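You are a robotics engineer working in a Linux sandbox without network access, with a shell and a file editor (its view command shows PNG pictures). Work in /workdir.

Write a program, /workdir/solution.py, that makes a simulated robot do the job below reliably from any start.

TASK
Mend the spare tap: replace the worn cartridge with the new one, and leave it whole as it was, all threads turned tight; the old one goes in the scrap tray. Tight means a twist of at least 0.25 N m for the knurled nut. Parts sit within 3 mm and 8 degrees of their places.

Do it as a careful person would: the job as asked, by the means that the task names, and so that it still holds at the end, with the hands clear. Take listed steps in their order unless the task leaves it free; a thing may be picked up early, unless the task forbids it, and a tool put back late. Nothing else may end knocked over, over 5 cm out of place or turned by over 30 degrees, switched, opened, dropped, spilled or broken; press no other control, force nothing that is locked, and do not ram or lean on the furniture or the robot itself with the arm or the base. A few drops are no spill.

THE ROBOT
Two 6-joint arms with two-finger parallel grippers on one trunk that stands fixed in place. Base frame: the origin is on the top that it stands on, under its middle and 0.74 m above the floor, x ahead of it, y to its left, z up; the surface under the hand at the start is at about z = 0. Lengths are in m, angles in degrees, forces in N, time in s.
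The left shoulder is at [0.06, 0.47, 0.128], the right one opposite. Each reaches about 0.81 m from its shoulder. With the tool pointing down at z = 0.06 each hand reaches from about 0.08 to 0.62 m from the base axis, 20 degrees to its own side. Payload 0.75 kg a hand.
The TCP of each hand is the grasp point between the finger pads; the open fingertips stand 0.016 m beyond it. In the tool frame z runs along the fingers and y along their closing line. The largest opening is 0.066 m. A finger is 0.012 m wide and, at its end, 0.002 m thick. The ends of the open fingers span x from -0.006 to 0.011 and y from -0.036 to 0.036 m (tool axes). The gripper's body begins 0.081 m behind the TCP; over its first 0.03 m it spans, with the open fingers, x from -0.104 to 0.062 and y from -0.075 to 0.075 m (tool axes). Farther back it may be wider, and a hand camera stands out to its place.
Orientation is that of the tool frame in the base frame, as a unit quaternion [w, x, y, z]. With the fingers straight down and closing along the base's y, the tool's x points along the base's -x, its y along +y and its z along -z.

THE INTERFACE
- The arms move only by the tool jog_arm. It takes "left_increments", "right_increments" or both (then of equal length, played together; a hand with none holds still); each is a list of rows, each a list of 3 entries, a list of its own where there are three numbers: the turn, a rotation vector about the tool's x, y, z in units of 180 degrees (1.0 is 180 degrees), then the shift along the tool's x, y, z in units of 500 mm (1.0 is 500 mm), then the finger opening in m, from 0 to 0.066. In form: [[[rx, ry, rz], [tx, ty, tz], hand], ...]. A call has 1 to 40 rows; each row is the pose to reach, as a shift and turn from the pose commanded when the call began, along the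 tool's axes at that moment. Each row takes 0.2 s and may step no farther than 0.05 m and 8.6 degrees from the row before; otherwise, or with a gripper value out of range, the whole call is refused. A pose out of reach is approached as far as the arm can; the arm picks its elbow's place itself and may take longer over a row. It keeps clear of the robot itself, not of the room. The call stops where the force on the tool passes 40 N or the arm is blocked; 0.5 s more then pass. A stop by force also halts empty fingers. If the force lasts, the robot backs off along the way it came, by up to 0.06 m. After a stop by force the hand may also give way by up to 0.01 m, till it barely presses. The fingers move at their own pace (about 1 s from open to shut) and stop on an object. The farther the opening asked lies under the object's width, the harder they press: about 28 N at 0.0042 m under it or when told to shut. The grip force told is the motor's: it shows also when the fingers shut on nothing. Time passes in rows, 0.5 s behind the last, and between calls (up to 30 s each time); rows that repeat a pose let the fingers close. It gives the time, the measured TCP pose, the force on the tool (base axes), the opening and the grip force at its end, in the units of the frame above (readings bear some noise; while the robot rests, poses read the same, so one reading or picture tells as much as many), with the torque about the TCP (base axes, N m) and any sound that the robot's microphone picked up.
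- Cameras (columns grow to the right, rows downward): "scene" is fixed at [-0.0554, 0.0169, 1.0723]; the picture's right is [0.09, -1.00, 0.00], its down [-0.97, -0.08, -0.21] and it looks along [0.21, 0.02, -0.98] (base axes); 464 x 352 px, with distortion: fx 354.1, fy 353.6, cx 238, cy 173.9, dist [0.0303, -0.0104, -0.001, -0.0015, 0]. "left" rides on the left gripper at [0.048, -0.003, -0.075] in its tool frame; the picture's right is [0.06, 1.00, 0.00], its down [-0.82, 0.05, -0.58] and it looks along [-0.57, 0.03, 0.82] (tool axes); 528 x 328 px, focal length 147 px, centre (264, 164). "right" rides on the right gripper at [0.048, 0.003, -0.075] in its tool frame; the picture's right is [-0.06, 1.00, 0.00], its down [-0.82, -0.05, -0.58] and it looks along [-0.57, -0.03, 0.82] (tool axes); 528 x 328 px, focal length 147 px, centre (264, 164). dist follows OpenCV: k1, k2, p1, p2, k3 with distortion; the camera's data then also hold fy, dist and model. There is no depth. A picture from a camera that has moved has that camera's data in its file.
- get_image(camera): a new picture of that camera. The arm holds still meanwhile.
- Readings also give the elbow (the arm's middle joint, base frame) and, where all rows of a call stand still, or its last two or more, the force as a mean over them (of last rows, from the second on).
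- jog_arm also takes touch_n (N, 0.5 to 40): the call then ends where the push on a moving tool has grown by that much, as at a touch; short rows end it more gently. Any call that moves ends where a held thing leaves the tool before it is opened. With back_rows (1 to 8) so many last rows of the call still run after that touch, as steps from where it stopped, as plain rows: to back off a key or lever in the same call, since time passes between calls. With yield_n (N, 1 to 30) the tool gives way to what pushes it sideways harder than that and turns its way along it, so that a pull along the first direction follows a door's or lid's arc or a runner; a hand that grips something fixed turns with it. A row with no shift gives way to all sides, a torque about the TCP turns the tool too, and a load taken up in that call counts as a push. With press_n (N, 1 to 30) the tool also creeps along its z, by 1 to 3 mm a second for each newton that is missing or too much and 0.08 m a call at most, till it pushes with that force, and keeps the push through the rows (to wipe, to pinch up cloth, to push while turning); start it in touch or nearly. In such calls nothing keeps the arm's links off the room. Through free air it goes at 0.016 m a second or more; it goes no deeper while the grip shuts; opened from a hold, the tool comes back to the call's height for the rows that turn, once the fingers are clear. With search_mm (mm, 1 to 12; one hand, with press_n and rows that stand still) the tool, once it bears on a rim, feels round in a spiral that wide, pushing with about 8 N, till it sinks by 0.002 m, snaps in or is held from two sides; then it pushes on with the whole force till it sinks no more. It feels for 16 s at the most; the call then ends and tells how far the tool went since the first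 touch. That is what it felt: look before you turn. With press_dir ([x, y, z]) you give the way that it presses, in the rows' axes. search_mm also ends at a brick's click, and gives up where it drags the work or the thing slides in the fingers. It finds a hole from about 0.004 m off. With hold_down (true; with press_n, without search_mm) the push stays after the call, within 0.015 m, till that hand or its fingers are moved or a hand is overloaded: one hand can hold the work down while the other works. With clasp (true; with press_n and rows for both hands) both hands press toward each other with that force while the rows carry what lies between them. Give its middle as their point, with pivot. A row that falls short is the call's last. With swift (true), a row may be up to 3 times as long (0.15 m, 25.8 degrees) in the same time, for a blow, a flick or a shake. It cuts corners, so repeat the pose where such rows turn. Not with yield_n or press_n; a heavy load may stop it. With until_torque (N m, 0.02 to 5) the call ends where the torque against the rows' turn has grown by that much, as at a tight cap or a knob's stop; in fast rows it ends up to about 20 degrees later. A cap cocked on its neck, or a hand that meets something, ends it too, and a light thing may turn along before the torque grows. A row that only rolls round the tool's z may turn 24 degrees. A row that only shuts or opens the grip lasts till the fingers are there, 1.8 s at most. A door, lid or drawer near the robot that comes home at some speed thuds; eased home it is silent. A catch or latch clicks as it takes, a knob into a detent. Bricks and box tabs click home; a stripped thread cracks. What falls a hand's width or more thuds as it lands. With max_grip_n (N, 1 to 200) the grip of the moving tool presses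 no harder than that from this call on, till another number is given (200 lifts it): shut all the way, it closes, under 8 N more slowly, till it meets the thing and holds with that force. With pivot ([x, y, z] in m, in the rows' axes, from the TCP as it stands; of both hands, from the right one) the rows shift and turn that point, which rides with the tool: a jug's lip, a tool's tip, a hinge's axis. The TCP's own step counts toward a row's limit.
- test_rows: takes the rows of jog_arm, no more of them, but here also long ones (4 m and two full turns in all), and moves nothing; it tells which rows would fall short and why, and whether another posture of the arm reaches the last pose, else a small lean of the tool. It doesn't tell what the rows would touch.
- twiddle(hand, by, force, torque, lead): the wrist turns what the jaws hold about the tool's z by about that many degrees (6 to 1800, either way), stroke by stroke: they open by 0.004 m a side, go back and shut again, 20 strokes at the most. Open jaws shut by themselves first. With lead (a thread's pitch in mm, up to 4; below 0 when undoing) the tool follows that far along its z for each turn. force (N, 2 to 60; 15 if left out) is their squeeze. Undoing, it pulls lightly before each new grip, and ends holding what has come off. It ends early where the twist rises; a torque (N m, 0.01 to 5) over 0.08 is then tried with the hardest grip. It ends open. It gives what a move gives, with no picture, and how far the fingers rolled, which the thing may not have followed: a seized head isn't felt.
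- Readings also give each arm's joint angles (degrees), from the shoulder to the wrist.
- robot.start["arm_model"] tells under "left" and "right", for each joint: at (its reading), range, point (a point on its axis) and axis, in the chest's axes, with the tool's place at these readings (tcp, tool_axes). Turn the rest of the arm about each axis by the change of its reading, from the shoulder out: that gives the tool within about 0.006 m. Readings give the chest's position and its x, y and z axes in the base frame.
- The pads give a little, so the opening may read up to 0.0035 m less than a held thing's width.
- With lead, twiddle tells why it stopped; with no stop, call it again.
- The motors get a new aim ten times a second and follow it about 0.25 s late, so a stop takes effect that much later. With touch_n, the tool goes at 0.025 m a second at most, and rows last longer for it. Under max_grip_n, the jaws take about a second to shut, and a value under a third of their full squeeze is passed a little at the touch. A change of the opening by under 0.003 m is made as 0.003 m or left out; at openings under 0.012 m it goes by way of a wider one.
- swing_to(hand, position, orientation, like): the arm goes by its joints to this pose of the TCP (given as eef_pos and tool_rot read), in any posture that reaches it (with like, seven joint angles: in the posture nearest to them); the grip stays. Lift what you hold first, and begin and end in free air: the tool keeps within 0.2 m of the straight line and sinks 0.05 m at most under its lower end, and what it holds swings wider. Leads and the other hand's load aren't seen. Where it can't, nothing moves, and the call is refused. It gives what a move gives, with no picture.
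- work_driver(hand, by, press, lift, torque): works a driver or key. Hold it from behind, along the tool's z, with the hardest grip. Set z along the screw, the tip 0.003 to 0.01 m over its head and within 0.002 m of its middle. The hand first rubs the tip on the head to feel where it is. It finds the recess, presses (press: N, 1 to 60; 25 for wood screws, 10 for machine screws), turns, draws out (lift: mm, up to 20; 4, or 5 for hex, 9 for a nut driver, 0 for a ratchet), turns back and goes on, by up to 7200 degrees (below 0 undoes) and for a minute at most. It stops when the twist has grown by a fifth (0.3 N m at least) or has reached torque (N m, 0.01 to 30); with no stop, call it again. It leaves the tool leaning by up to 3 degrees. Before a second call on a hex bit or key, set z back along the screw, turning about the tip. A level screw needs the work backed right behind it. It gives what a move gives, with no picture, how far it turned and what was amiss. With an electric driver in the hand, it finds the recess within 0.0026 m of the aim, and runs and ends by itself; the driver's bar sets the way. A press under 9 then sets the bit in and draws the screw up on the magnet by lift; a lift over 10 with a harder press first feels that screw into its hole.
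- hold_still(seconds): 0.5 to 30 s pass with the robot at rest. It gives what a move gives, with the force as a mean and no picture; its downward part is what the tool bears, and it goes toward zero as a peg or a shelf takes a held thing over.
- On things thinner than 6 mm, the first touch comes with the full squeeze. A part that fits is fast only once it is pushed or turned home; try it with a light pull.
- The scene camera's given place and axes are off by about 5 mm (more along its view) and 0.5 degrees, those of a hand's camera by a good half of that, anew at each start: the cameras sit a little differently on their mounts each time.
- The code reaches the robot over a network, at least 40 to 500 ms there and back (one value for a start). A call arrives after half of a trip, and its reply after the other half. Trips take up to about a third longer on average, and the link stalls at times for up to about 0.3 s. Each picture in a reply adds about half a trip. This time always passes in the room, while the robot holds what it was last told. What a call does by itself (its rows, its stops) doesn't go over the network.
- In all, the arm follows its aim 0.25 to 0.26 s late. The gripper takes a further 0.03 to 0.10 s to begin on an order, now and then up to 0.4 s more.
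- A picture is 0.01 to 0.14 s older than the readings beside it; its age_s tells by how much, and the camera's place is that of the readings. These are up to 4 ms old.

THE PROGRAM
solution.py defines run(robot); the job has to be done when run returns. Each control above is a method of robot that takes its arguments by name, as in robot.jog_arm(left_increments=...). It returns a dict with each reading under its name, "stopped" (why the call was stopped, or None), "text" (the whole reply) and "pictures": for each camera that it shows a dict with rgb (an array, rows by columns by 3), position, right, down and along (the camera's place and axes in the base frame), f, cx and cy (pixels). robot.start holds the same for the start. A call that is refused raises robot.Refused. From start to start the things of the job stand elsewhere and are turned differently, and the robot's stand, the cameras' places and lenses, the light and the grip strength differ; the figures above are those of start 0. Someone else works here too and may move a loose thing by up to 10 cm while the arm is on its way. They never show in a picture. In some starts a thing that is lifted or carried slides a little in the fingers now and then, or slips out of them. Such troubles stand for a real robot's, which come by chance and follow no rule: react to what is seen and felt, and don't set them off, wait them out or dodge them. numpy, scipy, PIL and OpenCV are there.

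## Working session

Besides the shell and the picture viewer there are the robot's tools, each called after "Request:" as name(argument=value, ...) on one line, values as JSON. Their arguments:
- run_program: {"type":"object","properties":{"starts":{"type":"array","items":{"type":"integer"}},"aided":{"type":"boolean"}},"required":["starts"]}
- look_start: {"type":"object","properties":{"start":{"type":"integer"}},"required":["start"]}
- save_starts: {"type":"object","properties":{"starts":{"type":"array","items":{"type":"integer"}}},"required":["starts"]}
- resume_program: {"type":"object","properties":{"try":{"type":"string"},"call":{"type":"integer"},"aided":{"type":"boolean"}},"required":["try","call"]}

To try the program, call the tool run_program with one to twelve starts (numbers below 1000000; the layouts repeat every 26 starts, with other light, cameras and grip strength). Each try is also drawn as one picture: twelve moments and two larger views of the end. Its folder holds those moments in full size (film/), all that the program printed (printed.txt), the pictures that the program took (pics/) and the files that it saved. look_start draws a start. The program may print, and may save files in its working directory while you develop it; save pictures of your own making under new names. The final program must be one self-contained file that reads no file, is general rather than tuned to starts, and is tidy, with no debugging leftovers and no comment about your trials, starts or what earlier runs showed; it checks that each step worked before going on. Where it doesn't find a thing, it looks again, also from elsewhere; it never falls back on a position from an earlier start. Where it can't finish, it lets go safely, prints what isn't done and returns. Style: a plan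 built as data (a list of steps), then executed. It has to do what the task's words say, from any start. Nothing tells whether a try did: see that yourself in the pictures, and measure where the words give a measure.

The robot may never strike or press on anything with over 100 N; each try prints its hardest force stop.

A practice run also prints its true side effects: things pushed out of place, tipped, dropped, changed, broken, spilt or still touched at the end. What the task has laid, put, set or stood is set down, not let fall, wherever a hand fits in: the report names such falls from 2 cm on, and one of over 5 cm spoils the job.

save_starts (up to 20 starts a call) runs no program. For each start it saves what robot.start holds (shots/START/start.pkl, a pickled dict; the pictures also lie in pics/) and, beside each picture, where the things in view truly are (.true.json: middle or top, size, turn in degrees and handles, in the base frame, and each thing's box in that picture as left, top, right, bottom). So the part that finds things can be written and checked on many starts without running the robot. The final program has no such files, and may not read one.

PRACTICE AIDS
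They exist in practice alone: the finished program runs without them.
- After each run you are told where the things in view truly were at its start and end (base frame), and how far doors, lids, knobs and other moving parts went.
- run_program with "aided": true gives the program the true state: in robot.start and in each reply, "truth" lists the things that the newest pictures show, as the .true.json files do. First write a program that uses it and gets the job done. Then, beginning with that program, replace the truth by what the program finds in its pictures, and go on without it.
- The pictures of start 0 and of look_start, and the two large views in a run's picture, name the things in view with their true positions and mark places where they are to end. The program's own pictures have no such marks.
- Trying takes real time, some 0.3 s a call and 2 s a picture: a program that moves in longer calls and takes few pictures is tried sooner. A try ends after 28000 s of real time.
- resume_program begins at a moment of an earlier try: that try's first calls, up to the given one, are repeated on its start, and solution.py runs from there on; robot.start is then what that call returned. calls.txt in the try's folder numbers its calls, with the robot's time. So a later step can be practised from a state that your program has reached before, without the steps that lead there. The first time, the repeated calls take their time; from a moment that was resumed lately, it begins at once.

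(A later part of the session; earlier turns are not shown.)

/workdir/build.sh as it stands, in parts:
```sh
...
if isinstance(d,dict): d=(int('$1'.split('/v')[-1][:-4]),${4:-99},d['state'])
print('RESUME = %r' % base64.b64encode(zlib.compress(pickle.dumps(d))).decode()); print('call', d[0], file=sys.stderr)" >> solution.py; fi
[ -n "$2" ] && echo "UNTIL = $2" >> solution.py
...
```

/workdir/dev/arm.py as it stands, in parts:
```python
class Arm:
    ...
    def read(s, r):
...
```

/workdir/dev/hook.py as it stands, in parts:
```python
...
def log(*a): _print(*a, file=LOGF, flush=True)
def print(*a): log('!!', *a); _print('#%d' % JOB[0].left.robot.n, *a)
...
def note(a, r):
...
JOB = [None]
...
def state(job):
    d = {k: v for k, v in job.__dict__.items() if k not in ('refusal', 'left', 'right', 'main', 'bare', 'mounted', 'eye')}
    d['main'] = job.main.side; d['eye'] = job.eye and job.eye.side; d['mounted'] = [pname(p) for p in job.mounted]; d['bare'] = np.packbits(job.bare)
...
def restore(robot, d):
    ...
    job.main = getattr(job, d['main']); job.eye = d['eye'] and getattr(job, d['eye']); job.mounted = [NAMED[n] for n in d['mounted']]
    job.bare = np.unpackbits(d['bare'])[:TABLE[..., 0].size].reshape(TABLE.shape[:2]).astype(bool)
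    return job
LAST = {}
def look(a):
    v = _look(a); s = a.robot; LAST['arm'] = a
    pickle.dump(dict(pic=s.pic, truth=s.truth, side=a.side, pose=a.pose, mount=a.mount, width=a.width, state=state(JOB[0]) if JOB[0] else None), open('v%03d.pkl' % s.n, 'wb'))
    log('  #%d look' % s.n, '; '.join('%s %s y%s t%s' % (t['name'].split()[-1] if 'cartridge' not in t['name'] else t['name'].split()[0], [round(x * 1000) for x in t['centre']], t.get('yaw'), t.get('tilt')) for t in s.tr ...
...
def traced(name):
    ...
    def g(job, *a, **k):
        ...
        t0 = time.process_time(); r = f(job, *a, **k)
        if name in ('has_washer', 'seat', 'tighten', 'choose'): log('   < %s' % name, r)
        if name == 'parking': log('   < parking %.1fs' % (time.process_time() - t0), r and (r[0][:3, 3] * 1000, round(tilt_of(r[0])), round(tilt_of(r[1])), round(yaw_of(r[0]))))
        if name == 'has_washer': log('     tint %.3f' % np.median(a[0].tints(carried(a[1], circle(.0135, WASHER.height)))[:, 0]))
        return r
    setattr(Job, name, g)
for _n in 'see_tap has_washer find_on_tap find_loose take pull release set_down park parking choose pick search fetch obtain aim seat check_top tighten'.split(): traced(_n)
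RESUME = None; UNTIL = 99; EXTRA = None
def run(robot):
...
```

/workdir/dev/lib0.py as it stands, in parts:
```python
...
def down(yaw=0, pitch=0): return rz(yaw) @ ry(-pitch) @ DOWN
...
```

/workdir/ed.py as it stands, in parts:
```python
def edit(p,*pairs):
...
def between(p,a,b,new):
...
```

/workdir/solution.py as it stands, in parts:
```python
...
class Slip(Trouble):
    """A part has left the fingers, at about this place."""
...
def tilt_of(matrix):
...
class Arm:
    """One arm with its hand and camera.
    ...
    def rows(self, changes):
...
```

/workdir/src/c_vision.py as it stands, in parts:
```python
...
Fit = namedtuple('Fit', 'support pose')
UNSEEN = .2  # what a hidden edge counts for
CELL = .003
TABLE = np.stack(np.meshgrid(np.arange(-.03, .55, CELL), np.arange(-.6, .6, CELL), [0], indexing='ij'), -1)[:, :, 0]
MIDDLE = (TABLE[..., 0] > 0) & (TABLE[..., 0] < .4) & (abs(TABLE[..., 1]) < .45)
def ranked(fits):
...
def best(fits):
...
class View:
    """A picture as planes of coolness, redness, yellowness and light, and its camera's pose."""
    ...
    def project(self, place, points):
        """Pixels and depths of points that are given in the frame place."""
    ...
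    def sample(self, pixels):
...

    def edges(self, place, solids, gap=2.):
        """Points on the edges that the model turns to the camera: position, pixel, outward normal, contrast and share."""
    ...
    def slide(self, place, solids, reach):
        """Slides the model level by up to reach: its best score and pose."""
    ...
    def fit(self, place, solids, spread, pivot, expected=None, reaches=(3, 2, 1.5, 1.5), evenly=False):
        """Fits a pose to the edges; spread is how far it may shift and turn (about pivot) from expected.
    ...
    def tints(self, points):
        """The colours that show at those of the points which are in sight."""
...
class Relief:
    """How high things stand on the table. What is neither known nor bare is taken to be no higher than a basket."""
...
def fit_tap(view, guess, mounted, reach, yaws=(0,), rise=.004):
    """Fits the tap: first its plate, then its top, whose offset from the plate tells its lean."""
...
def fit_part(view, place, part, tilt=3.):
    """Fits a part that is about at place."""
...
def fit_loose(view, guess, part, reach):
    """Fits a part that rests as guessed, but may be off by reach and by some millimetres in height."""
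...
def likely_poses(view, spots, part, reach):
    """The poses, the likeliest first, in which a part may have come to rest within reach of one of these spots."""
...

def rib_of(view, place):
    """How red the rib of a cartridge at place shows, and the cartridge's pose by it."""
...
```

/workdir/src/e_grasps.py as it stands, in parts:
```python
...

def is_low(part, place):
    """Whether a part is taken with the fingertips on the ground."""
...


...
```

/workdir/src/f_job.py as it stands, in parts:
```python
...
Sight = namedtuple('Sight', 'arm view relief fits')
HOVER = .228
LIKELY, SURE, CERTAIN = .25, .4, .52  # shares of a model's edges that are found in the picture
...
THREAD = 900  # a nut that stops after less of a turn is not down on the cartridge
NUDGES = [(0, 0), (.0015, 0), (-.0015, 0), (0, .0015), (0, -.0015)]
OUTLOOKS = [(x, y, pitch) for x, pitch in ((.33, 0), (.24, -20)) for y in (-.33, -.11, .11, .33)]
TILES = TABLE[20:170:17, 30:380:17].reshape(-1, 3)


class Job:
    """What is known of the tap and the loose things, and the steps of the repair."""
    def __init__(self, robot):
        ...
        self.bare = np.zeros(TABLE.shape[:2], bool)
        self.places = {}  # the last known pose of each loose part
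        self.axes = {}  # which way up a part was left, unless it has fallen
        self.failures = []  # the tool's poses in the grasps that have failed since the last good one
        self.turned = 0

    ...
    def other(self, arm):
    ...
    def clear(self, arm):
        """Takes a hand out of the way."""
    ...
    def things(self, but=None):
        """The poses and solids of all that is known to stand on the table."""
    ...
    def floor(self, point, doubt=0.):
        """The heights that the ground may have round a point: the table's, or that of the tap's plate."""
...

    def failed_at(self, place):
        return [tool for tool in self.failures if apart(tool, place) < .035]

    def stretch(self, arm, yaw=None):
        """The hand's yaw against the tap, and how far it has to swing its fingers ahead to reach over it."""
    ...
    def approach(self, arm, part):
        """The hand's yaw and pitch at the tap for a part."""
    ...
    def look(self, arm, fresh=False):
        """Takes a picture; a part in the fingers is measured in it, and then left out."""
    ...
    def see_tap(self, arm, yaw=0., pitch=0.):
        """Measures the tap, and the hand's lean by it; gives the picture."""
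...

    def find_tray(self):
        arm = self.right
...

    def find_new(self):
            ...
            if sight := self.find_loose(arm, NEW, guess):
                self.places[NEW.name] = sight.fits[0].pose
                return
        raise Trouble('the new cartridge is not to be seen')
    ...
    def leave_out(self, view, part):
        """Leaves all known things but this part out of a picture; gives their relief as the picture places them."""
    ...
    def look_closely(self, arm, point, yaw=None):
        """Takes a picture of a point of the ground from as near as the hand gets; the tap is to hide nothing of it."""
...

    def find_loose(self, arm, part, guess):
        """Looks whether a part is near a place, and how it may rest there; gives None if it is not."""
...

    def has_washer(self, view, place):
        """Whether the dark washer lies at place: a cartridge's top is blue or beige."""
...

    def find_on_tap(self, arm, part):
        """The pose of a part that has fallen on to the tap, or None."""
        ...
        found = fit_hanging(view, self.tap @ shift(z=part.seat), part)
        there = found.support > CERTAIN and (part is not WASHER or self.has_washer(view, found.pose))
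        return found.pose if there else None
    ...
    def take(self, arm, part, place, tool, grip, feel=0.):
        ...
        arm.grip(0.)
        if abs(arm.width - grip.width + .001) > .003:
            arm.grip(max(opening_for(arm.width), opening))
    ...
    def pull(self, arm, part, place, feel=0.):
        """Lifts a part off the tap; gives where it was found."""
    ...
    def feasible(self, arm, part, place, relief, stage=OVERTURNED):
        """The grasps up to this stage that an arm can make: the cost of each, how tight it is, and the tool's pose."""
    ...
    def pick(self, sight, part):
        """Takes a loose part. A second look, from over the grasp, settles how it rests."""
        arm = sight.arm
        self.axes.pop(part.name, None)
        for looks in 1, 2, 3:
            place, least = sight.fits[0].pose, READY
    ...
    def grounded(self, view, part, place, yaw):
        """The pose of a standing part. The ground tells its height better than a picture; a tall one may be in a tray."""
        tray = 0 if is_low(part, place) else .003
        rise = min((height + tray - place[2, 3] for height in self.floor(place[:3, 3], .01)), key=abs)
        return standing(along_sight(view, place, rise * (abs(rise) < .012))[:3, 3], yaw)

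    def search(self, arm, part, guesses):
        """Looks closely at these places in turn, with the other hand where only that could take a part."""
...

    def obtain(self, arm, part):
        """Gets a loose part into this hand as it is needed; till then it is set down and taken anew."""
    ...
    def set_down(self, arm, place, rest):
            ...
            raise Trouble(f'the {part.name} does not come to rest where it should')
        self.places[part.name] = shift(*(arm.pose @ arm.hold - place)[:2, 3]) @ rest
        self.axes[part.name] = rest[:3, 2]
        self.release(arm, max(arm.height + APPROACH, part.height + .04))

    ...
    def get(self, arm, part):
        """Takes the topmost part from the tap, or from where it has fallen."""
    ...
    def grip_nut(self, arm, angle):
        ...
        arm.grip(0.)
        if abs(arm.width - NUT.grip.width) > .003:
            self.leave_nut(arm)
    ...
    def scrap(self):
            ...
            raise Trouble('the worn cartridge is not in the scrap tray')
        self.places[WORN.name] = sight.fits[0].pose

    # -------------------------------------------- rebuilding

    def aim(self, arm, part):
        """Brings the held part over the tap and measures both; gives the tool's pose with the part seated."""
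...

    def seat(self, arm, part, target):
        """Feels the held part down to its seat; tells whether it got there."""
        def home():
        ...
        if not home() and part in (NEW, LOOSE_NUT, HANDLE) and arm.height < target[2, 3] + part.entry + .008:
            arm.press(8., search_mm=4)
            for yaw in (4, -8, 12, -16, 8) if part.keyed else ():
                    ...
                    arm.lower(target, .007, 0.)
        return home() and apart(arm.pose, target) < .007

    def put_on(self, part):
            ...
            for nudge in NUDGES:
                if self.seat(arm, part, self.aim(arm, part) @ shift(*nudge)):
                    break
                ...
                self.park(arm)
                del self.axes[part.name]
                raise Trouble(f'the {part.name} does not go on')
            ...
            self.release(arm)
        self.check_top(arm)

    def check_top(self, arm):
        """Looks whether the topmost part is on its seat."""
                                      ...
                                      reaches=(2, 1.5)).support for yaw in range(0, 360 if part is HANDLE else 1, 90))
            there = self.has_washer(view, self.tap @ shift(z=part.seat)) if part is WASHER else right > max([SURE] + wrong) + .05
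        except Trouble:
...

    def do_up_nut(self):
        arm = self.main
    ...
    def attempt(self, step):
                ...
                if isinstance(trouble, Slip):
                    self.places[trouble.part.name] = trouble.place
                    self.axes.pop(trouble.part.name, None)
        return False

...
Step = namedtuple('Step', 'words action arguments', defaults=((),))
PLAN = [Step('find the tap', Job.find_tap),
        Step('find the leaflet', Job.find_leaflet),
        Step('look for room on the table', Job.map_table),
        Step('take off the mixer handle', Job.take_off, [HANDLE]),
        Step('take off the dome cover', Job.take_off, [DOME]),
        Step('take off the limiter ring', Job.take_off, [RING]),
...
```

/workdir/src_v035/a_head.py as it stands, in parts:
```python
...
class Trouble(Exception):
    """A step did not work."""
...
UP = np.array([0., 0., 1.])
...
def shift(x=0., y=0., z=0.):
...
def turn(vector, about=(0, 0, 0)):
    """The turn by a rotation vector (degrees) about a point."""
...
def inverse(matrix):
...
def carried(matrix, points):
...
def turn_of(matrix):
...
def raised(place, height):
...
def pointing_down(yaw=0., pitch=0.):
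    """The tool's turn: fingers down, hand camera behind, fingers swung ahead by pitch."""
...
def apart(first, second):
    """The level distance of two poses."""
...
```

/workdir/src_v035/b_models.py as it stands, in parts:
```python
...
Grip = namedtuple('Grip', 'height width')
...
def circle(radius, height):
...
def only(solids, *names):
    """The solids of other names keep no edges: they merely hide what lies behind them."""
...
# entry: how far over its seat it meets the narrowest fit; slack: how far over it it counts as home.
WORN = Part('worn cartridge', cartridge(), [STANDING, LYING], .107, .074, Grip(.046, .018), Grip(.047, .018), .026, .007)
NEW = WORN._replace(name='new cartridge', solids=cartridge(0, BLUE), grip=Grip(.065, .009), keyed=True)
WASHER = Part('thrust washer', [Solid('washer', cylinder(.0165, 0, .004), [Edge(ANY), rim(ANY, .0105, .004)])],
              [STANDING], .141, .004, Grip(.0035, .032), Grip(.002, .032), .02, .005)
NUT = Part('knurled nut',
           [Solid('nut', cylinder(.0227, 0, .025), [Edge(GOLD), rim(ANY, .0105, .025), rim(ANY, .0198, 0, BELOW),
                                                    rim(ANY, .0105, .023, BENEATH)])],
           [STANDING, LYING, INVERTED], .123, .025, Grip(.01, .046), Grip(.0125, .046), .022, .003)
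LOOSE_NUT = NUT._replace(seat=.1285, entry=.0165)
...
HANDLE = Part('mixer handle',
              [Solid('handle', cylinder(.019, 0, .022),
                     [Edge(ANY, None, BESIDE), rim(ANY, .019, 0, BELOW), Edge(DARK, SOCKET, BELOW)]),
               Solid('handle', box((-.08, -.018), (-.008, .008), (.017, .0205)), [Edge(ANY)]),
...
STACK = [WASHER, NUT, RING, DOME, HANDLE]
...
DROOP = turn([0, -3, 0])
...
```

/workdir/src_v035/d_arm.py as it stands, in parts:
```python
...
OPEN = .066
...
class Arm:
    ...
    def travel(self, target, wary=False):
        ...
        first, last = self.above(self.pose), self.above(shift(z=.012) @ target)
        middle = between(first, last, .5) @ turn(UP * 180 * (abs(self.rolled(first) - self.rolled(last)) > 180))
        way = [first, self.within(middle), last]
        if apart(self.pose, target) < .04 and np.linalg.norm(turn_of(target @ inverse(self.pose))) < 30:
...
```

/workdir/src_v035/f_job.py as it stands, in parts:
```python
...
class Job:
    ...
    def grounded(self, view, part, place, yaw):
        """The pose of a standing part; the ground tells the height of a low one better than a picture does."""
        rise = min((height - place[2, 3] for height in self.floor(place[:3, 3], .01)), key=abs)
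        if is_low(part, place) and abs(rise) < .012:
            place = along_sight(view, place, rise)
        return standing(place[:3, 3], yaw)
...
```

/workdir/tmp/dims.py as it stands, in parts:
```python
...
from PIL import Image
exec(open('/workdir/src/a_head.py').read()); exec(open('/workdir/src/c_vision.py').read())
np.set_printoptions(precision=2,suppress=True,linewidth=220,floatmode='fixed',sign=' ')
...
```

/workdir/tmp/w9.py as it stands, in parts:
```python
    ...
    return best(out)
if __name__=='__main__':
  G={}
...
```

```bash
cd /workdir && cp -r src src_v036 && cat > tmp/e1.py <<'E'
from ed import *
edit('b_models.py',
 ("Grip(.046, .018), Grip(.047, .018)","Grip(.046, .0185), Grip(.047, .0185)"),
 ("Grip(.0035, .032), Grip(.002, .032)","Grip(.0035, .033), Grip(.002, .033)"),
 ("Grip(.01, .046), Grip(.0125, .046)","Grip(.01, .047), Grip(.0125, .047)"))
edit('d_arm.py',
 ("""        middle = between(first, last, .5) @ turn(UP * 180 * (abs(self.rolled(first) - self.rolled(last)) > 180))
""","""        middle = min((between(first, last, .5) @ turn(UP * roll) for roll in (0, 180)),
                     key=lambda place: abs(self.rolled(first) + self.rolled(last) - 2 * self.rolled(place)))
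"""))
edit('c_vision.py',
 ("""    def edges(self, place, solids, gap=2.):""",
  '''    def keep_changes(self, before):
        """Leaves out all that shows as it did in an earlier picture from about the same place."""
        light = [(view.planes[..., 3] * 255).astype(np.uint8) for view in (self, before)]
        flow = cv2.DISOpticalFlow_create(cv2.DISOpticalFlow_PRESET_FAST).calc(*light, None)
        old = before.sample(np.dstack(np.indices(self.hidden.shape)[::-1]) + flow)
        near = np.ones((3, 3), np.uint8)
        beyond = np.maximum(self.planes - cv2.dilate(old, near), cv2.erode(old, near) - self.planes)
        changed = cv2.morphologyEx((beyond > CHANGE).any(-1).astype(np.uint8), cv2.MORPH_OPEN, near[1:, 1:])
        self.hidden |= before.hidden | (cv2.dilate(changed, near, iterations=3) == 0)

    def edges(self, place, solids, gap=2.):'''),
 ("CELL = .003\n","CHANGE = .07, .06, .05, .04  # more than grain makes of each plane\nCELL = .003\n"),
 ('''def rib_of(view, place):''','''def has_washer(view, place):
    """Whether the dark grey washer lies at place: a cartridge's top is blue or beige."""
    coolness, _, yellowness, light = view.sample(view.project(place, circle(.0135, WASHER.height))[0]).T
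    return np.mean((abs(coolness + .02) < .12) & (abs(yellowness - .01) < .06) & (light < .58)) > .38


def rib_of(view, place):'''))
between('f_job.py','    def has_washer(','    def find_on_tap(','')
edit('f_job.py',
 ("(part is not WASHER or self.has_washer(view, found.pose))","(part is not WASHER or has_washer(view, found.pose))"),
 ("there = self.has_washer(view,","there = has_washer(view,"),
 ("abs(arm.width - grip.width + .001) > .003","abs(arm.width - grip.width + .001) > .002"),
 ("abs(arm.width - NUT.grip.width) > .003","abs(arm.width - NUT.grip.width + .001) > .003"),
 ("""        tray = 0 if is_low(part, place) else .003
        rise = min((height + tray - place[2, 3] for height in self.floor(place[:3, 3], .01)), key=abs)
""","""        rise = min((height - place[2, 3] for height in self.floor(place[:3, 3], .01)), key=abs)
        rise = rise if is_low(part, place) else max(rise + .003, 0)
"""),
 ("        self.places = {}  #","        self.before = {}  # the picture from each outlook before the work began\n        self.places = {}  #"),
 ("""    def find_tray(self):""",'''    def survey(self, outlook, but=None):
        """The picture from an outlook, with the joints always set alike, and without the known things."""
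        x, y, pitch = outlook
        arm = self.left if y > 0 else self.right
        self.clear(self.other(arm))
        arm.opening = OPEN
        arm.travel(arm.within(pose(arm.lean, (x, y, CRUISE)) @ pointing_down(0, pitch)))
        view = arm.look()
        self.leave_out(view, but)
        return view

    def note_table(self):
        arm = self.other(self.main)
        self.see_tap(arm, *self.stretch(arm))
        for outlook in sorted(OUTLOOKS, key=lambda outlook: outlook[1] * self.main.outward):
            self.before[outlook] = self.survey(outlook)
        self.see_tap(self.main)

    def find_tray(self):'''),
 ("""                self.places[NEW.name] = sight.fits[0].pose
""","""                self.leave(NEW, sight.fits[0].pose)
"""),
 ("""        self.places[part.name] = shift(*(arm.pose @ arm.hold - place)[:2, 3]) @ rest
        self.axes[part.name] = rest[:3, 2]
""","""        self.leave(part, shift(*(arm.pose @ arm.hold - place)[:2, 3]) @ rest)
"""),
 ("""        self.places[WORN.name] = sight.fits[0].pose
""","""        self.leave(WORN, sight.fits[0].pose)
"""),
 ("""    def failed_at(self, place):""",'''    def leave(self, part, place):
        self.places[part.name] = place
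        self.resting.add(part.name)

    def failed_at(self, place):'''),
 ("        self.axes = {}  # which way up a part was left, unless it has fallen\n","        self.resting = set()  # those that should still rest as they were left\n"),
 ("        self.axes.pop(part.name, None)\n        for looks","        for looks"),
 ("del self.axes[part.name]","self.resting.discard(part.name)"),
 ("""                    self.places[trouble.part.name] = trouble.place
                    self.axes.pop(trouble.part.name, None)
""","""                    self.places[trouble.part.name] = trouble.place
"""),
 ("""        Step('look for room on the table', Job.map_table),
""","""        Step('note how the table looks', Job.note_table),
        Step('look for room on the table', Job.map_table),
"""),
 ("TILES = TABLE[20:170:17, 30:380:17].reshape(-1, 3)\n","TILES = TABLE[8:170:17, 30:380:17].reshape(-1, 3)\nTILE = TABLE[:17:2, :17:2].reshape(-1, 3) - TABLE[8, 8]\n"),
)
between('f_job.py','    def find_loose(','    def find_on_tap(','''    def find_loose(self, arm, part, guess, changes=None):
        """Looks whether a part is near a place, and how it may rest there; gives None if it is not.

        What it seems to be has to show in a picture of the table's changes too, if there is one.
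        """
        def support(fit):
            if changes:
                return (fit.support + fit_loose(changes, fit.pose, part, .025).support) / 2
            return fit.support - .2 * (part.name in self.resting and not rests_alike(fit.pose, guess))

        middle = middle_of(part, guess)
        spots = [np.array([*middle[:2], height]) for height in self.floor(middle, .02)]
        view = self.look_closely(arm, spots[0])
        relief = self.leave_out(view, part)
        fits = ranked(Fit(support(fit), fit.pose) for fit in likely_poses(view, spots, part, .03)[:8])
        return Sight(arm, view, relief, fits[:5]) if fits[0].support > SURE else None

    def clues(self, part):
        """Where a part seems to be, each place with the picture of the table's changes that shows it; the near first."""
        last = self.places[part.name][:2, 3]
        doubtful = []
        for outlook in sorted(OUTLOOKS, key=lambda outlook: math.dist(outlook[:2], last)):
            view = self.survey(outlook, part)
            view.keep_changes(self.before[outlook])
            tiles = [tile for tile in TILES if abs(tile[1] - outlook[1]) < .22 and tile[0] < outlook[0] + .16
                     and len(view.tints(tile + TILE + UP * .01)) > 5]
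            spots = [tile + UP * height for tile in tiles for height in self.floor(tile, .03)]
            fits = likely_poses(view, spots, part, .027)[:5]
            yield from ((place, view) for support, place in fits if support > CERTAIN)
            doubtful += [Fit(support, (place, view)) for support, place in fits if .33 < support <= CERTAIN]
        yield from (clue for _, clue in ranked(doubtful)[:8])

''')
between('f_job.py','    def search(','    def obtain(','''    def hand_for(self, arm, part, place):
        """This arm, unless only the other one could take a part there."""
        relief = Relief(self.things(part), self.bare)
        return next((hand for hand in (arm, self.other(arm)) if any(self.feasible(hand, part, place, relief))), arm)

    def fetch(self, arm, part):
        """Takes a loose part in some way: from where it was left, from elsewhere on the table, or from the tap."""
        if part.name in self.resting:
            last = self.places[part.name]
            sight = self.find_loose(self.hand_for(arm, part, last), part, last)
            self.resting.remove(part.name)
            if sight and sight.fits[0].support > CERTAIN and rests_alike(sight.fits[0].pose, last):
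                return self.pick(sight, part)
        seen = []
        for guess, changes in self.clues(part):
            if len(self.failed_at(guess)) < 4 and all(apart(guess, place) > .025 for place in seen):
                seen.append(guess)
                if sight := self.find_loose(self.hand_for(arm, part, guess), part, guess, changes):
                    return self.pick(sight, part)
        if (place := self.find_on_tap(arm, part)) is None:
            self.failures.clear()
            raise Trouble(f'the {part.name} is not to be seen')
        return self.pull(arm, part, place)

''')
edit('e_grasps.py',("def is_low(part, place):","def rests_alike(first, second):\n    return first[:3, 2] @ second[:3, 2] > .7\n\n\ndef is_low(part, place):"))
between('f_job.py','    def aim(','    def seat(','''    def seated(self, arm, part, stretched):
        """Measures the held part and the tap under it; gives the tool's pose with that part on its seat."""
        view, model, top = self.look(arm), tap_model(self.mounted), carried(self.tap, UP * .14)
        rise = .004 if arm.level is None else .0004
        if stretched:
            found = fit_tap(view, self.tap, self.mounted, .012, rise=rise)
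        else:
            found = view.fit(view.slide(self.tap, model, .006).pose, model, [.003, .003, rise / 4, .5, .5, 1], top)
        if found.support < SURE:
            arm.rise(HOVER, 0)
            self.see_tap(arm, *self.approach(arm, part))
            raise Trouble('the tap is not where it was')
        self.tap = shift(*carried(found.pose, UP * .14) - top) @ self.tap
        return self.tap @ shift(z=part.seat) @ inverse(arm.hold)

    def aim(self, arm, part):
        """Brings the held part over the tap, looking on the way down. A stretched arm's lean is measured anew."""
        stretched = self.approach(arm, part)[1] > 12
        arm.travel(raised(self.tap @ inverse(arm.hold), CRUISE if part is NEW else HOVER))
        target = self.seated(arm, part, stretched)
        if stretched or arm.lower(shift(z=part.entry + .01) @ target):
            return target
        return self.seated(arm, part, False)

''')
edit('f_job.py',
 ("arm.press(8., search_mm=4)","arm.press(8., search_mm=6 if part is NEW else 4)"),
 ("@ shift(*nudge)):","@ shift(*nudge * (2 if part is NEW else 1))):"),
 ("NUDGES = [(0, 0), (.0015, 0), (-.0015, 0), (0, .0015), (0, -.0015)]","NUDGES = .0015 * np.array([(0, 0), (1, 0), (-1, 0), (0, 1), (0, -1)])"),
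 ("return home() and apart(arm.pose, target) < .007","return home() and apart(arm.pose, target) < .009"),
)
E
python3 -c "exec(open('tmp/e1.py').read())" && grep -n "axes\b" src/f_job.py; ./lg 036_start97 handle 1060 1080 | cut -c1-250
```

```text
 #1060 1120s r [183.2 -127.0 186.1] yaw -8.6 lean [0.5 -0.3] F [-0.2, -0.3, 1.0] Tz 0.03 w 36.7 g 33.0
 #1061 1121s r [183.3 -127.3 183.0] yaw -8.6 lean [0.5 -0.3] F [-0.3, 0.6, 1.2] Tz 0.0 w 36.7 g 32.9
 #1062 1122s r [183.1 -127.2 180.7] yaw -8.6 lean [0.4 -0.3] F [1.1, 0.8, 0.5] Tz -0.03 w 36.7 g 33.5
 #1063 1123s r [183.2 -127.1 178.5] yaw -8.6 lean [0.4 -0.3] F [0.0, 0.4, 7.5] Tz -0.04 w 36.7 g 33.1
 < seat True
 > release right
 #1064 1123s r [183.2 -127.1 178.5] yaw -8.6 lean [0.4 -0.3] F [0.1, -0.2, 5.1] Tz 0.0 w 36.7 g 32.9
 #1065 1125s r [183.0 -127.0 178.6] yaw -8.5 lean [0.2 -0.4] F [-0.7, 1.1, 0.4] Tz -0.03 w 57.8 g 0.2
 #1066 1126s r [182.3 -128.9 180.8] yaw -8.6 lean [0.9 -0.4] F [-0.4, -3.4, -1.3] Tz -0.01 w 57.8 g 0.0
 #1067 1127s r [182.7 -127.5 188.0] yaw -8.5 lean [0.9 -0.4] F [-1.5, -3.0, -1.0] Tz 0.0 w 57.8 g 0.0
 #1068 1128s r [182.7 -127.0 194.9] yaw -8.5 lean [0.9 -0.4] F [-1.2, -2.7, -1.5] Tz 0.01 w 57.8 g 0.1
 #1069 1128s r [182.7 -126.8 201.5] yaw -8.5 lean [1.0 -0.4] F [-1.5, -2.4, -2.4] Tz 0.0 w 57.8 g 0.1
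 #1070 1129s r [182.8 -126.4 207.9] yaw -8.5 lean [1.1 -0.4] F [-1.1, -2.3, -2.3] Tz -0.01 w 57.8 g 0.1
 #1071 1130s r [182.6 -125.8 222.1] yaw -8.5 lean [1.0 -0.7] F [0.2, 1.3, -1.6] Tz 0.0 w 57.8 g 0.0
 > check_top right
 > see_tap right
 #1072 look handle [154, -126, 177] y-101.0 t3
 fit_tap 0.66 [182.5 -126.9 -4.3] yaw -9.3 lean [0.0 -0.1] top [182.9 -126.9 145.7] armlean [0.1 1.0]
!! put on the mixer handle: the mixer handle is not on its seat
 > obtain right mixer handle
 > fetch right mixer handle
 > find_on_tap right mixer handle
 #1073 look handle [154, -126, 177] y-101.0 t3
 fit_hanging 0.84 [180.0 -127.3 161.6] yaw -10.3 lean [0.6 -3.5]
 > pull right mixer handle
 > take right mixer handle
 #1074 1132s r [183.5 -125.3 214.9] yaw -9.8 lean [0.1 -0.1] F [1.0, 3.7, 1.7] Tz -0.02 w 57.8 g 0.0
 #1075 1133s r [183.4 -127.0 203.0] yaw -9.9 lean [-0.1 0.0] F [1.0, 3.8, 1.6] Tz -0.02 w 57.8 g 0.1
 #1076 1134s r [183.5 -128.0 197.0] yaw -10.4 lean [-0.1 0.0] F [1.2, 4.2, 1.3] Tz -0.02 w 57.8 g 0.0
 #1077 1135s r [183.5 -127.8 194.9] yaw -10.4 lean [-0.3 0.2] F [1.1, 2.8, 2.1] Tz 0.01 w 57.8 g 0.1
 #1078 1135s r [182.8 -127.4 192.4] yaw -10.6 lean [-0.4 0.2] F [1.8, 2.0, 2.2] Tz 0.02 w 57.8 g 0.2
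 #1079 1136s r [182.4 -127.7 189.6] yaw -10.1 lean [-0.4 0.0] F [-0.4, 2.2, 0.9] Tz -0.01 w 57.8 g 0.1
 #1080 1137s r [182.8 -127.7 186.3] yaw -10.4 lean [-0.5 0.1] F [1.4, 1.7, 1.5] Tz -0.01 w 57.8 g 0.1
```

```bash
cd /workdir && export OMP_NUM_THREADS=1 OPENBLAS_NUM_THREADS=1; cat > tmp/y2.py <<'E'
exec(open('/workdir/tmp/jb.py').read())
F=[]
N=dict(PARTS,loose=LOOSE_NUT); out={}; ims=[]
for d in sorted(glob.glob('/workdir/runs/03[56]_*')):
    L=open(d+'/log.txt').read(); fits=pickle.load(open(d+'/fits.pkl','rb'))
    for m in re.finditer(r'> check_top.*?\n(.*?)(?=== step|!!|\Z)',L,re.S):
        ns=re.findall(r'#(\d+) look',m.group(1))
        if not ns: continue
        n=int(ns[-1]); v=load(d+'/v%03d.pkl'%n); mounted=[N[x] for x in v.d['state']['mounted']]; part=mounted[-1]
        P=best(Fit(f[3],f[2]) for f in fits if f[0]==n and f[1]=='fit_tap').pose
        model=only(tap_model(mounted),part.solids[0].name)
        r=[v.fit(P@turn(UP*yaw),model,[.0007]*3+[.1,.1,3],carried(P,UP*.15),reaches=(2,1.5)).support for yaw in range(0,360 if part is HANDLE else 1,90)]
        out.setdefault(part.name,[]).append(round(r[0],2))
        if part is HANDLE:
            print(d[-12:],n,np.round(r,2)); ims.append(overlay(v,v.rgb,[(P,model)],3,(200,30,330,170),'%s %d'%(d[-3:],n)))
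for k,v in out.items(): print(k,sorted(v))
grid(ims,4)
E
python3 tmp/y2.py
```

```text
/035_start89 750 [ 0.73  0.48  0.59  0.44]
/035_start90 835 [ 0.63  0.46  0.51  0.41]
/035_start91 757 [ 0.53  0.46  0.53  0.49]
/035_start92 743 [ 0.82  0.45  0.53  0.50]
/035_start94 755 [ 0.78  0.52  0.63  0.51]
/035_start97 907 [ 0.66  0.40  0.50  0.48]
036_start102 762 [ 0.70  0.49  0.38  0.50]
036_start104 752 [ 0.58  0.38  0.52  0.42]
/036_start97 1072 [ 0.58  0.51  0.54  0.39]
/036_start97 1120 [ 0.62  0.42  0.50  0.40]
/036_start98 928 [ 0.73  0.47  0.57  0.54]
/036_start99 735 [ 0.63  0.44  0.45  0.39]
new cartridge [np.float64(0.65), np.float64(0.73), np.float64(0.75), np.float64(0.75), np.float64(0.76), np.float64(0.78), np.float64(0.79), np.float64(0.79), np.float64(0.81), np.float64(0.82), np.float64(0.87), np.float64(0.88), np.float64(0.95), np.float64(0.96)]
thrust washer [np.float64(0.51), np.float64(0.64), np.float64(0.65), np.float64(0.68), np.float64(0.7), np.float64(0.72), np.float64(0.78), np.float64(0.79), np.float64(0.81), np.float64(0.82), np.float64(0.84), np.float64(0.88)]
knurled nut [np.float64(0.62), np.float64(0.62), np.float64(0.69), np.float64(0.73), np.float64(0.74), np.float64(0.74), np.float64(0.74), np.float64(0.74), np.float64(0.75), np.float64(0.76), np.float64(0.78), np.float64(0.83)]
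limiter ring [np.float64(0.54), np.float64(0.72), np.float64(0.74), np.float64(0.74), np.float64(0.77), np.float64(0.95), np.float64(0.95), np.float64(0.95), np.float64(0.95), np.float64(1.0), np.float64(1.0), np.float64(1.0)]
dome cover [np.float64(0.7), np.float64(0.71), np.float64(0.72), np.float64(0.75), np.float64(0.82), np.float64(0.83), np.float64(0.86), np.float64(0.86), np.float64(0.88), np.float64(0.9), np.float64(0.92), np.float64(0.94)]
mixer handle [np.float64(0.53), np.float64(0.58), np.float64(0.58), np.float64(0.62), np.float64(0.63), np.float64(0.63), np.float64(0.66), np.float64(0.7), np.float64(0.73), np.float64(0.73), np.float64(0.78), np.float64(0.82)]
```

View /workdir/tmp/a.png

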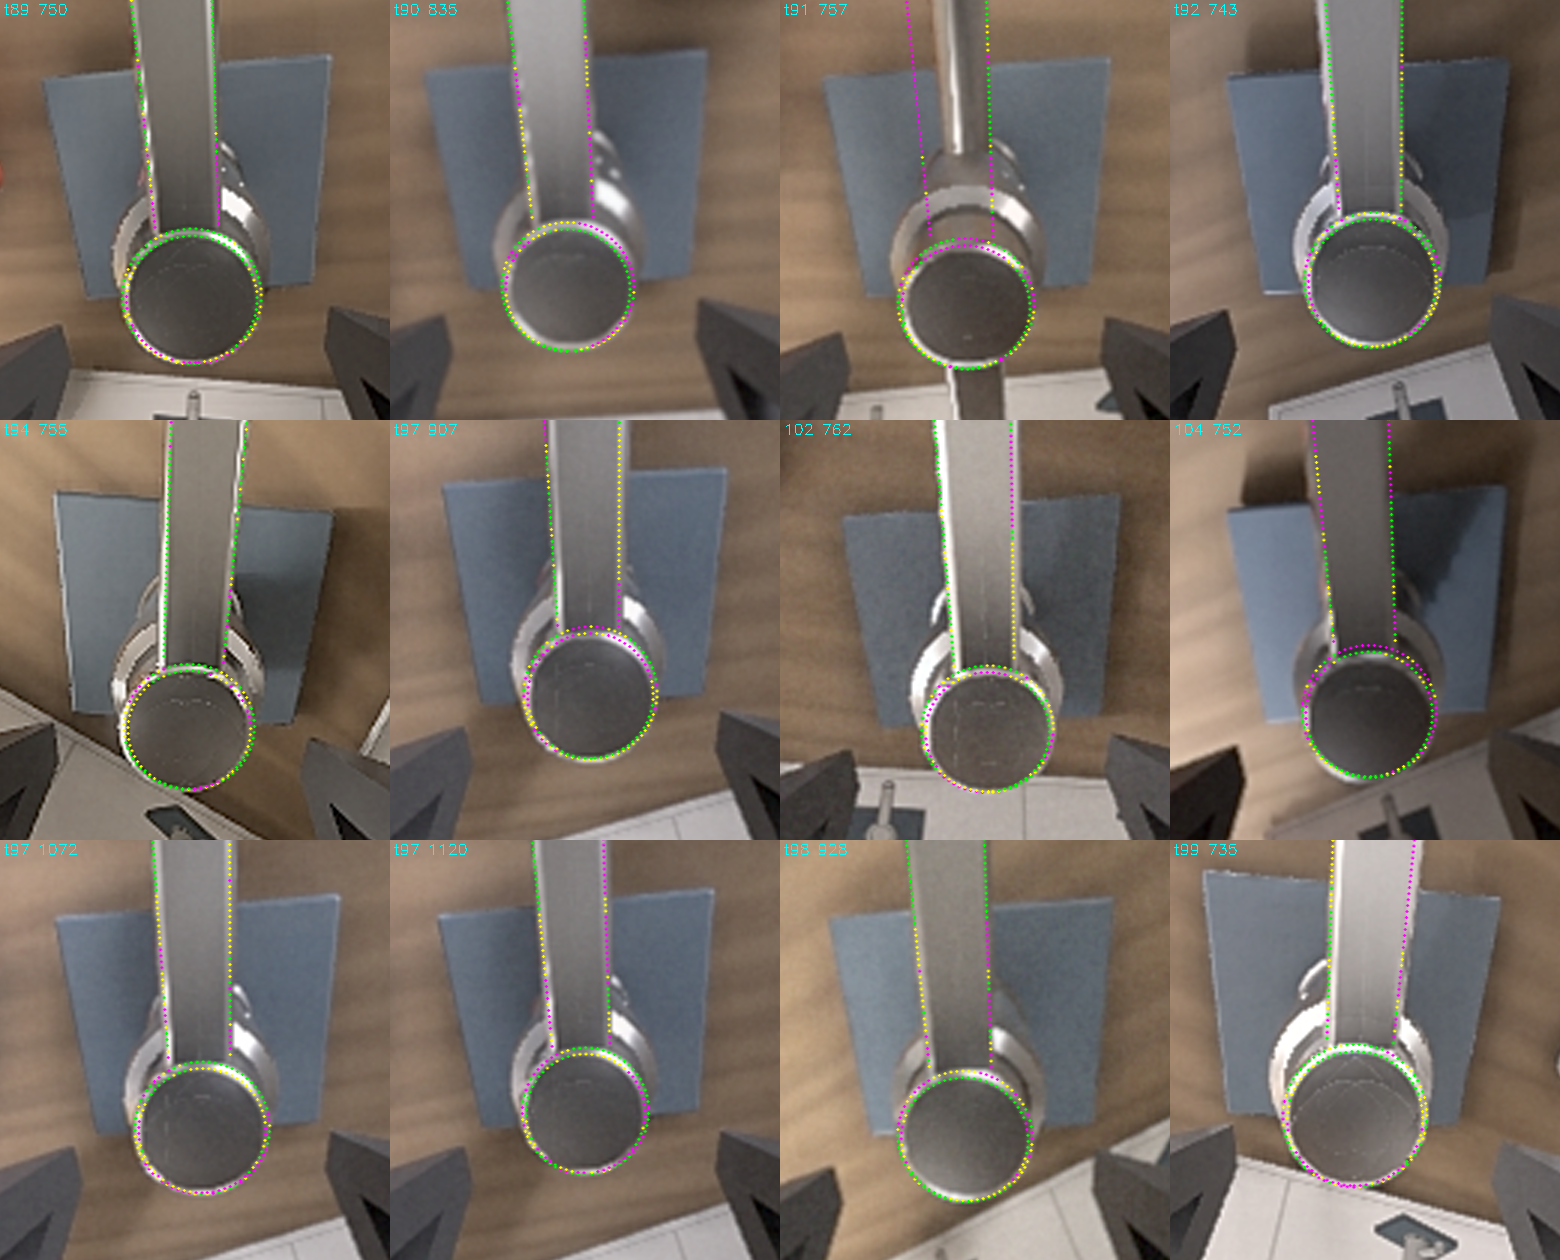

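```bash
cd /workdir && export OMP_NUM_THREADS=1 OPENBLAS_NUM_THREADS=1; cat > tmp/y2.py <<'E'
exec(open('/workdir/tmp/jb.py').read())
N=dict(PARTS,loose=LOOSE_NUT); out={}; ims=[]
for d in sorted(glob.glob('/workdir/runs/03[0356]_*')):
    L=open(d+'/log.txt').read(); fits=pickle.load(open(d+'/fits.pkl','rb'))
    for m in re.finditer(r'> check_top.*?\n(.*?)(?=== step|!!|\Z)',L,re.S):
        ns=re.findall(r'#(\d+) look',m.group(1))
        if not ns: continue
        n=int(ns[-1]); v=load(d+'/v%03d.pkl'%n)
        if 'mixer handle' not in v.d['state']['mounted']: continue
        mounted=[NEW]+STACK; part=mounted[-1]
        P=best(Fit(f[3],f[2]) for f in fits if f[0]==n and f[1]=='fit_tap').pose
        r=[fit_part(v,P@shift(z=HANDLE.seat)@turn(UP*yaw)@DROOP,HANDLE).support for yaw in range(0,360,90)]
        r2=[fit_part(v,P@shift(z=HANDLE.seat)@turn(UP*yaw)@DROOP,HANDLE._replace(solids=HANDLE.solids[1:2])).support for yaw in range(0,360,90)]
        print(d[-12:],n,np.round(r,2),np.round(r2,2))
E
python3 tmp/y2.py
```

```text
/033_start65 752 [ 0.65  0.48  0.53  0.47] [ 0.71  0.22  0.37  0.16]
/033_start67 732 [ 0.79  0.53  0.60  0.51] [ 0.70  0.31  0.46  0.21]
/033_start68 845 [ 0.35  0.24  0.29  0.23] [ 0.44  0.25  0.23  0.15]
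/033_start70 726 [ 0.74  0.60  0.45  0.56] [ 0.85  0.20  0.20  0.16]
/033_start73 885 [ 0.78  0.61  0.60  0.61] [ 0.87  0.22  0.27  0.23]
/033_start74 756 [ 0.79  0.60  0.45  0.56] [ 0.95  0.22  0.25  0.19]
/033_start75 748 [ 0.87  0.61  0.55  0.59] [ 0.92  0.35  0.41  0.22]
/033_start76 742 [ 0.74  0.55  0.44  0.57] [ 0.79  0.26  0.25  0.18]
/035_start89 750 [ 0.86  0.56  0.56  0.65] [ 0.80  0.24  0.49  0.23]
/035_start90 835 [ 0.65  0.48  0.46  0.44] [ 0.70  0.25  0.24  0.11]
/035_start91 757 [ 0.61  0.52  0.76  0.55] [ 0.37  0.21  0.95  0.20]
/035_start92 743 [ 0.85  0.48  0.51  0.52] [ 0.86  0.17  0.27  0.21]
/035_start94 755 [ 0.71  0.62  0.58  0.56] [ 0.85  0.35  0.40  0.21]
/035_start97 907 [ 0.80  0.56  0.48  0.58] [ 0.86  0.22  0.35  0.19]
036_start102 762 [ 0.78  0.63  0.63  0.57] [ 0.78  0.41  0.42  0.24]
036_start104 752 [ 0.68  0.53  0.62  0.51] [ 0.74  0.16  0.34  0.23]
/036_start97 1072 [ 0.84  0.64  0.47  0.61] [ 0.90  0.25  0.37  0.17]
/036_start97 1120 [ 0.77  0.54  0.47  0.55] [ 0.77  0.21  0.28  0.18]
/036_start98 928 [ 0.77  0.47  0.54  0.54] [ 0.76  0.17  0.35  0.33]
/036_start99 735 [ 0.79  0.48  0.40  0.53] [ 0.89  0.27  0.27  0.20]
```

```bash
cd /workdir && cat > tmp/e2.py <<'E'
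from ed import *
edit('c_vision.py',('''def rib_of(view, place):''','''def lever_is_right(view, place):
    """Whether a handle's lever points as at place, and not a quarter or half turn off."""
    lever = HANDLE._replace(solids=HANDLE.solids[1:2])
    right, *wrong = (fit_part(view, place @ turn(UP * yaw) @ DROOP, lever).support for yaw in range(0, 360, 90))
    return right > max(wrong)


def rib_of(view, place):'''))
between('f_job.py','    def check_top(','    def do_up_nut(','''    def is_seated(self, arm, part):
        """Looks whether the topmost part is on its seat."""
        try:
            view = self.see_tap(arm, *self.approach(arm, part))
        except Trouble:
            return False
        seat, model = self.tap @ shift(z=part.seat), only(tap_model(self.mounted), part.solids[0].name)
        if part is WASHER:
            return has_washer(view, seat)
        found = view.fit(self.tap, model, [.0007] * 3 + [.1, .1, 3], carried(self.tap, UP * .15), reaches=(2, 1.5))
        return found.support > SURE and (part is not HANDLE or lever_is_right(view, seat))

''')
edit('f_job.py',("        self.check_top(arm)\n","""        if not self.is_seated(arm, part):
            self.places[self.mounted.pop().name] = self.tap
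            raise Trouble(f'the {part.name} is not on its seat')
"""))
edit('/workdir/dev/hook.py',
 ("'bare', 'mounted', 'eye')}","'bare', 'mounted', 'eye', 'before')}"),
 ("""    job.bare = np.unpackbits(d['bare'])[:TABLE[..., 0].size].reshape(TABLE.shape[:2]).astype(bool)
""","""    job.bare = np.unpackbits(d['bare'])[:TABLE[..., 0].size].reshape(TABLE.shape[:2]).astype(bool)
    job.before = {}
    for o, (pic, camera, hidden) in d.get('refs', {}).items():
        v = View(pic); v.camera = camera; v.hidden = hidden; job.before[o] = v
    if 'refs' in d: pickle.dump(job.__dict__.pop('refs'), open('before.pkl', 'wb'))
"""),
 ("        if name in ('has_washer', 'seat', 'tighten', 'choose')","        if name in ('is_seated', 'seat', 'tighten', 'choose')"),
 ("""        if name == 'has_washer': log('     tint %.3f' % np.median(a[0].tints(carried(a[1], circle(.0135, WASHER.height)))[:, 0]))
""","""        if name == 'survey':
            log('   < survey', a[0], 'at', job.left.robot.n)
            if len(a) == 1: REFS[a[0]] = (job.left.robot.pic, r.camera, r.hidden.copy()); pickle.dump(REFS, open('before.pkl', 'wb'))
        if name == 'find_loose': log('   < find_loose', r and '; '.join('%.2f %s t%.0f' % (s, middle_of(a[1], P) * 1000, tilt_of(P)) for s, P in r.fits))
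"""),
 ("'see_tap has_washer find_on_tap find_loose take pull release set_down park parking choose pick search fetch obtain aim seat check_top tighten'","'see_tap survey find_on_tap find_loose take pull release set_down park parking choose pick fetch obtain aim seat is_seated tighten'"),
 ("RESUME = None;","REFS = {}; RESUME = None;"),
)
edit('/workdir/build.sh',("print('RESUME","""import os
b=os.path.dirname('$1')+'/before.pkl'
if os.path.exists(b): d[2]['refs']=pickle.load(open(b,'rb'))
print('RESUME"""))
E
python3 -c "exec(open('tmp/e2.py').read())" 
cat > dev/x_drop2.py <<'E'
CHANCE = .3
DROPPED = []; RND = []
_travel, _play = Arm.travel, Arm.play
def travel(a, target, wary=False):
    if not RND: RND.append(random.Random(int(a.robot.start['pictures']['left']['rgb'].sum()) if 'left' in a.robot.start.get('pictures', {}) else 1))
    key = a.part and (a.part.name, NEW in JOB[0].mounted)
    a.doomed = bool(key) and key not in DROPPED and len(DROPPED) < 4 and RND[0].random() < CHANCE
    if a.doomed: DROPPED.append(key)
    _travel(a, target, wary)
def play(a, changes, **options):
    if not getattr(a, 'doomed', False): return _play(a, changes, **options)
    a.doomed = False; k = RND[0].randint(1, len(changes)); rows = a.rows(changes[:k] + [changes[k - 1]] * 2)
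    for row in rows[a.side + '_increments'][max(k - 2, 0):]: row[2] = min(a.span + .012, OPEN)
    a.note(a.robot.jog_arm(**rows)); slip, a.part = Slip(a.part, a.pose @ a.hold), None
    print('DROP', slip.part.name, np.round(a.pose[:3, 3] * 1000)); a.grip(OPEN)
    raise slip
Arm.travel, Arm.play = travel, play
E
./build.sh - 99 dev/x_drop2.py && python3 -c "
exec(open('/workdir/solution.py').read().split('import pickle')[0])
print(len(PLAN), TILES.shape, TILE.shape, TILE.min(0), TILE.max(0), TILES.min(0),TILES.max(0))"
```

```text
20 (210, 3) (81, 3) [-0.024 -0.024  0.   ] [0.024 0.024 0.   ] [-0.006 -0.51   0.   ] [0.453 0.51  0.   ]
```

```bash
cd /workdir && export OMP_NUM_THREADS=1 OPENBLAS_NUM_THREADS=1; cat > tmp/y3.py <<'E'
exec(open('/workdir/tmp/jb.py').read())
def shown(v,title=''):
    im=((v.rgb/255.)**.7*255); im=np.where(v.hidden[...,None]>0,im*.35+[0,0,60],im).astype(np.uint8); im=np.ascontiguousarray(im); cv2.putText(im,title,(3,14),0,.5,(0,255,255),1); return im
if __name__=='__main__':
  ims=[]
  for d in sorted(glob.glob('/workdir/runs/03[356]_*')):
    V=[]
    for f in sorted(glob.glob(d+'/v*.pkl'),key=lambda f:int(f.split('/v')[-1][:-4])):
        x=pickle.load(open(f,'rb')); V.append((f,x['side'],x['pose'],x['width']))
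    k=0
    for i,a in enumerate(V):
        for b in V[i+1:]:
            c=inverse(a[2])@b[2]
            if a[1]==b[1] and a[2][2,3]>.22 and abs(a[2][1,3])>.2 and np.linalg.norm(c[:3,3])<.01 and np.linalg.norm(turn_of(c))<3 and abs(a[3]-b[3])<.003 and int(b[0].split('/v')[-1][:-4])-int(a[0].split('/v')[-1][:-4])>30 and k<3:
                A,B=load(a[0]),load(b[0]); t=time.time(); B.keep_changes(A); k+=1
                print(a[0][-22:],b[0][-9:],c[:3,3]*1000,turn_of(c),time.time()-t); ims+=[shown(A,a[0][-22:]),shown(B,b[0][-9:])]; break
  grid(ims[:24],4)
E
python3 tmp/y3.py
```

```text
s/033_start69/v767.pkl /v845.pkl [ 0.09 -0.86 -0.86] [ 0.02 -0.18  0.38] 0.01763606071472168
s/033_start69/v845.pkl /v920.pkl [ 0.82  0.55  0.47] [-0.06  0.19 -0.45] 0.012349367141723633
s/033_start69/v920.pkl v1073.pkl [ 1.14 -0.48 -0.35] [ 0.09  0.26  0.32] 0.010988473892211914
/036_start101/v643.pkl /v681.pkl [-0.49 -0.05 -3.75] [ 0.23 -0.38 -0.41] 0.010033845901489258
/036_start101/v646.pkl /v684.pkl [-0.52  0.00  3.53] [-0.47  0.87  0.05] 0.010243892669677734
/036_start101/v652.pkl /v690.pkl [ 0.22  0.48  0.08] [-0.07  0.46 -0.24] 0.009188175201416016
/036_start103/v631.pkl /v667.pkl [-1.70  1.34  0.38] [-0.08 -0.52 -0.15] 0.015124320983886719
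```

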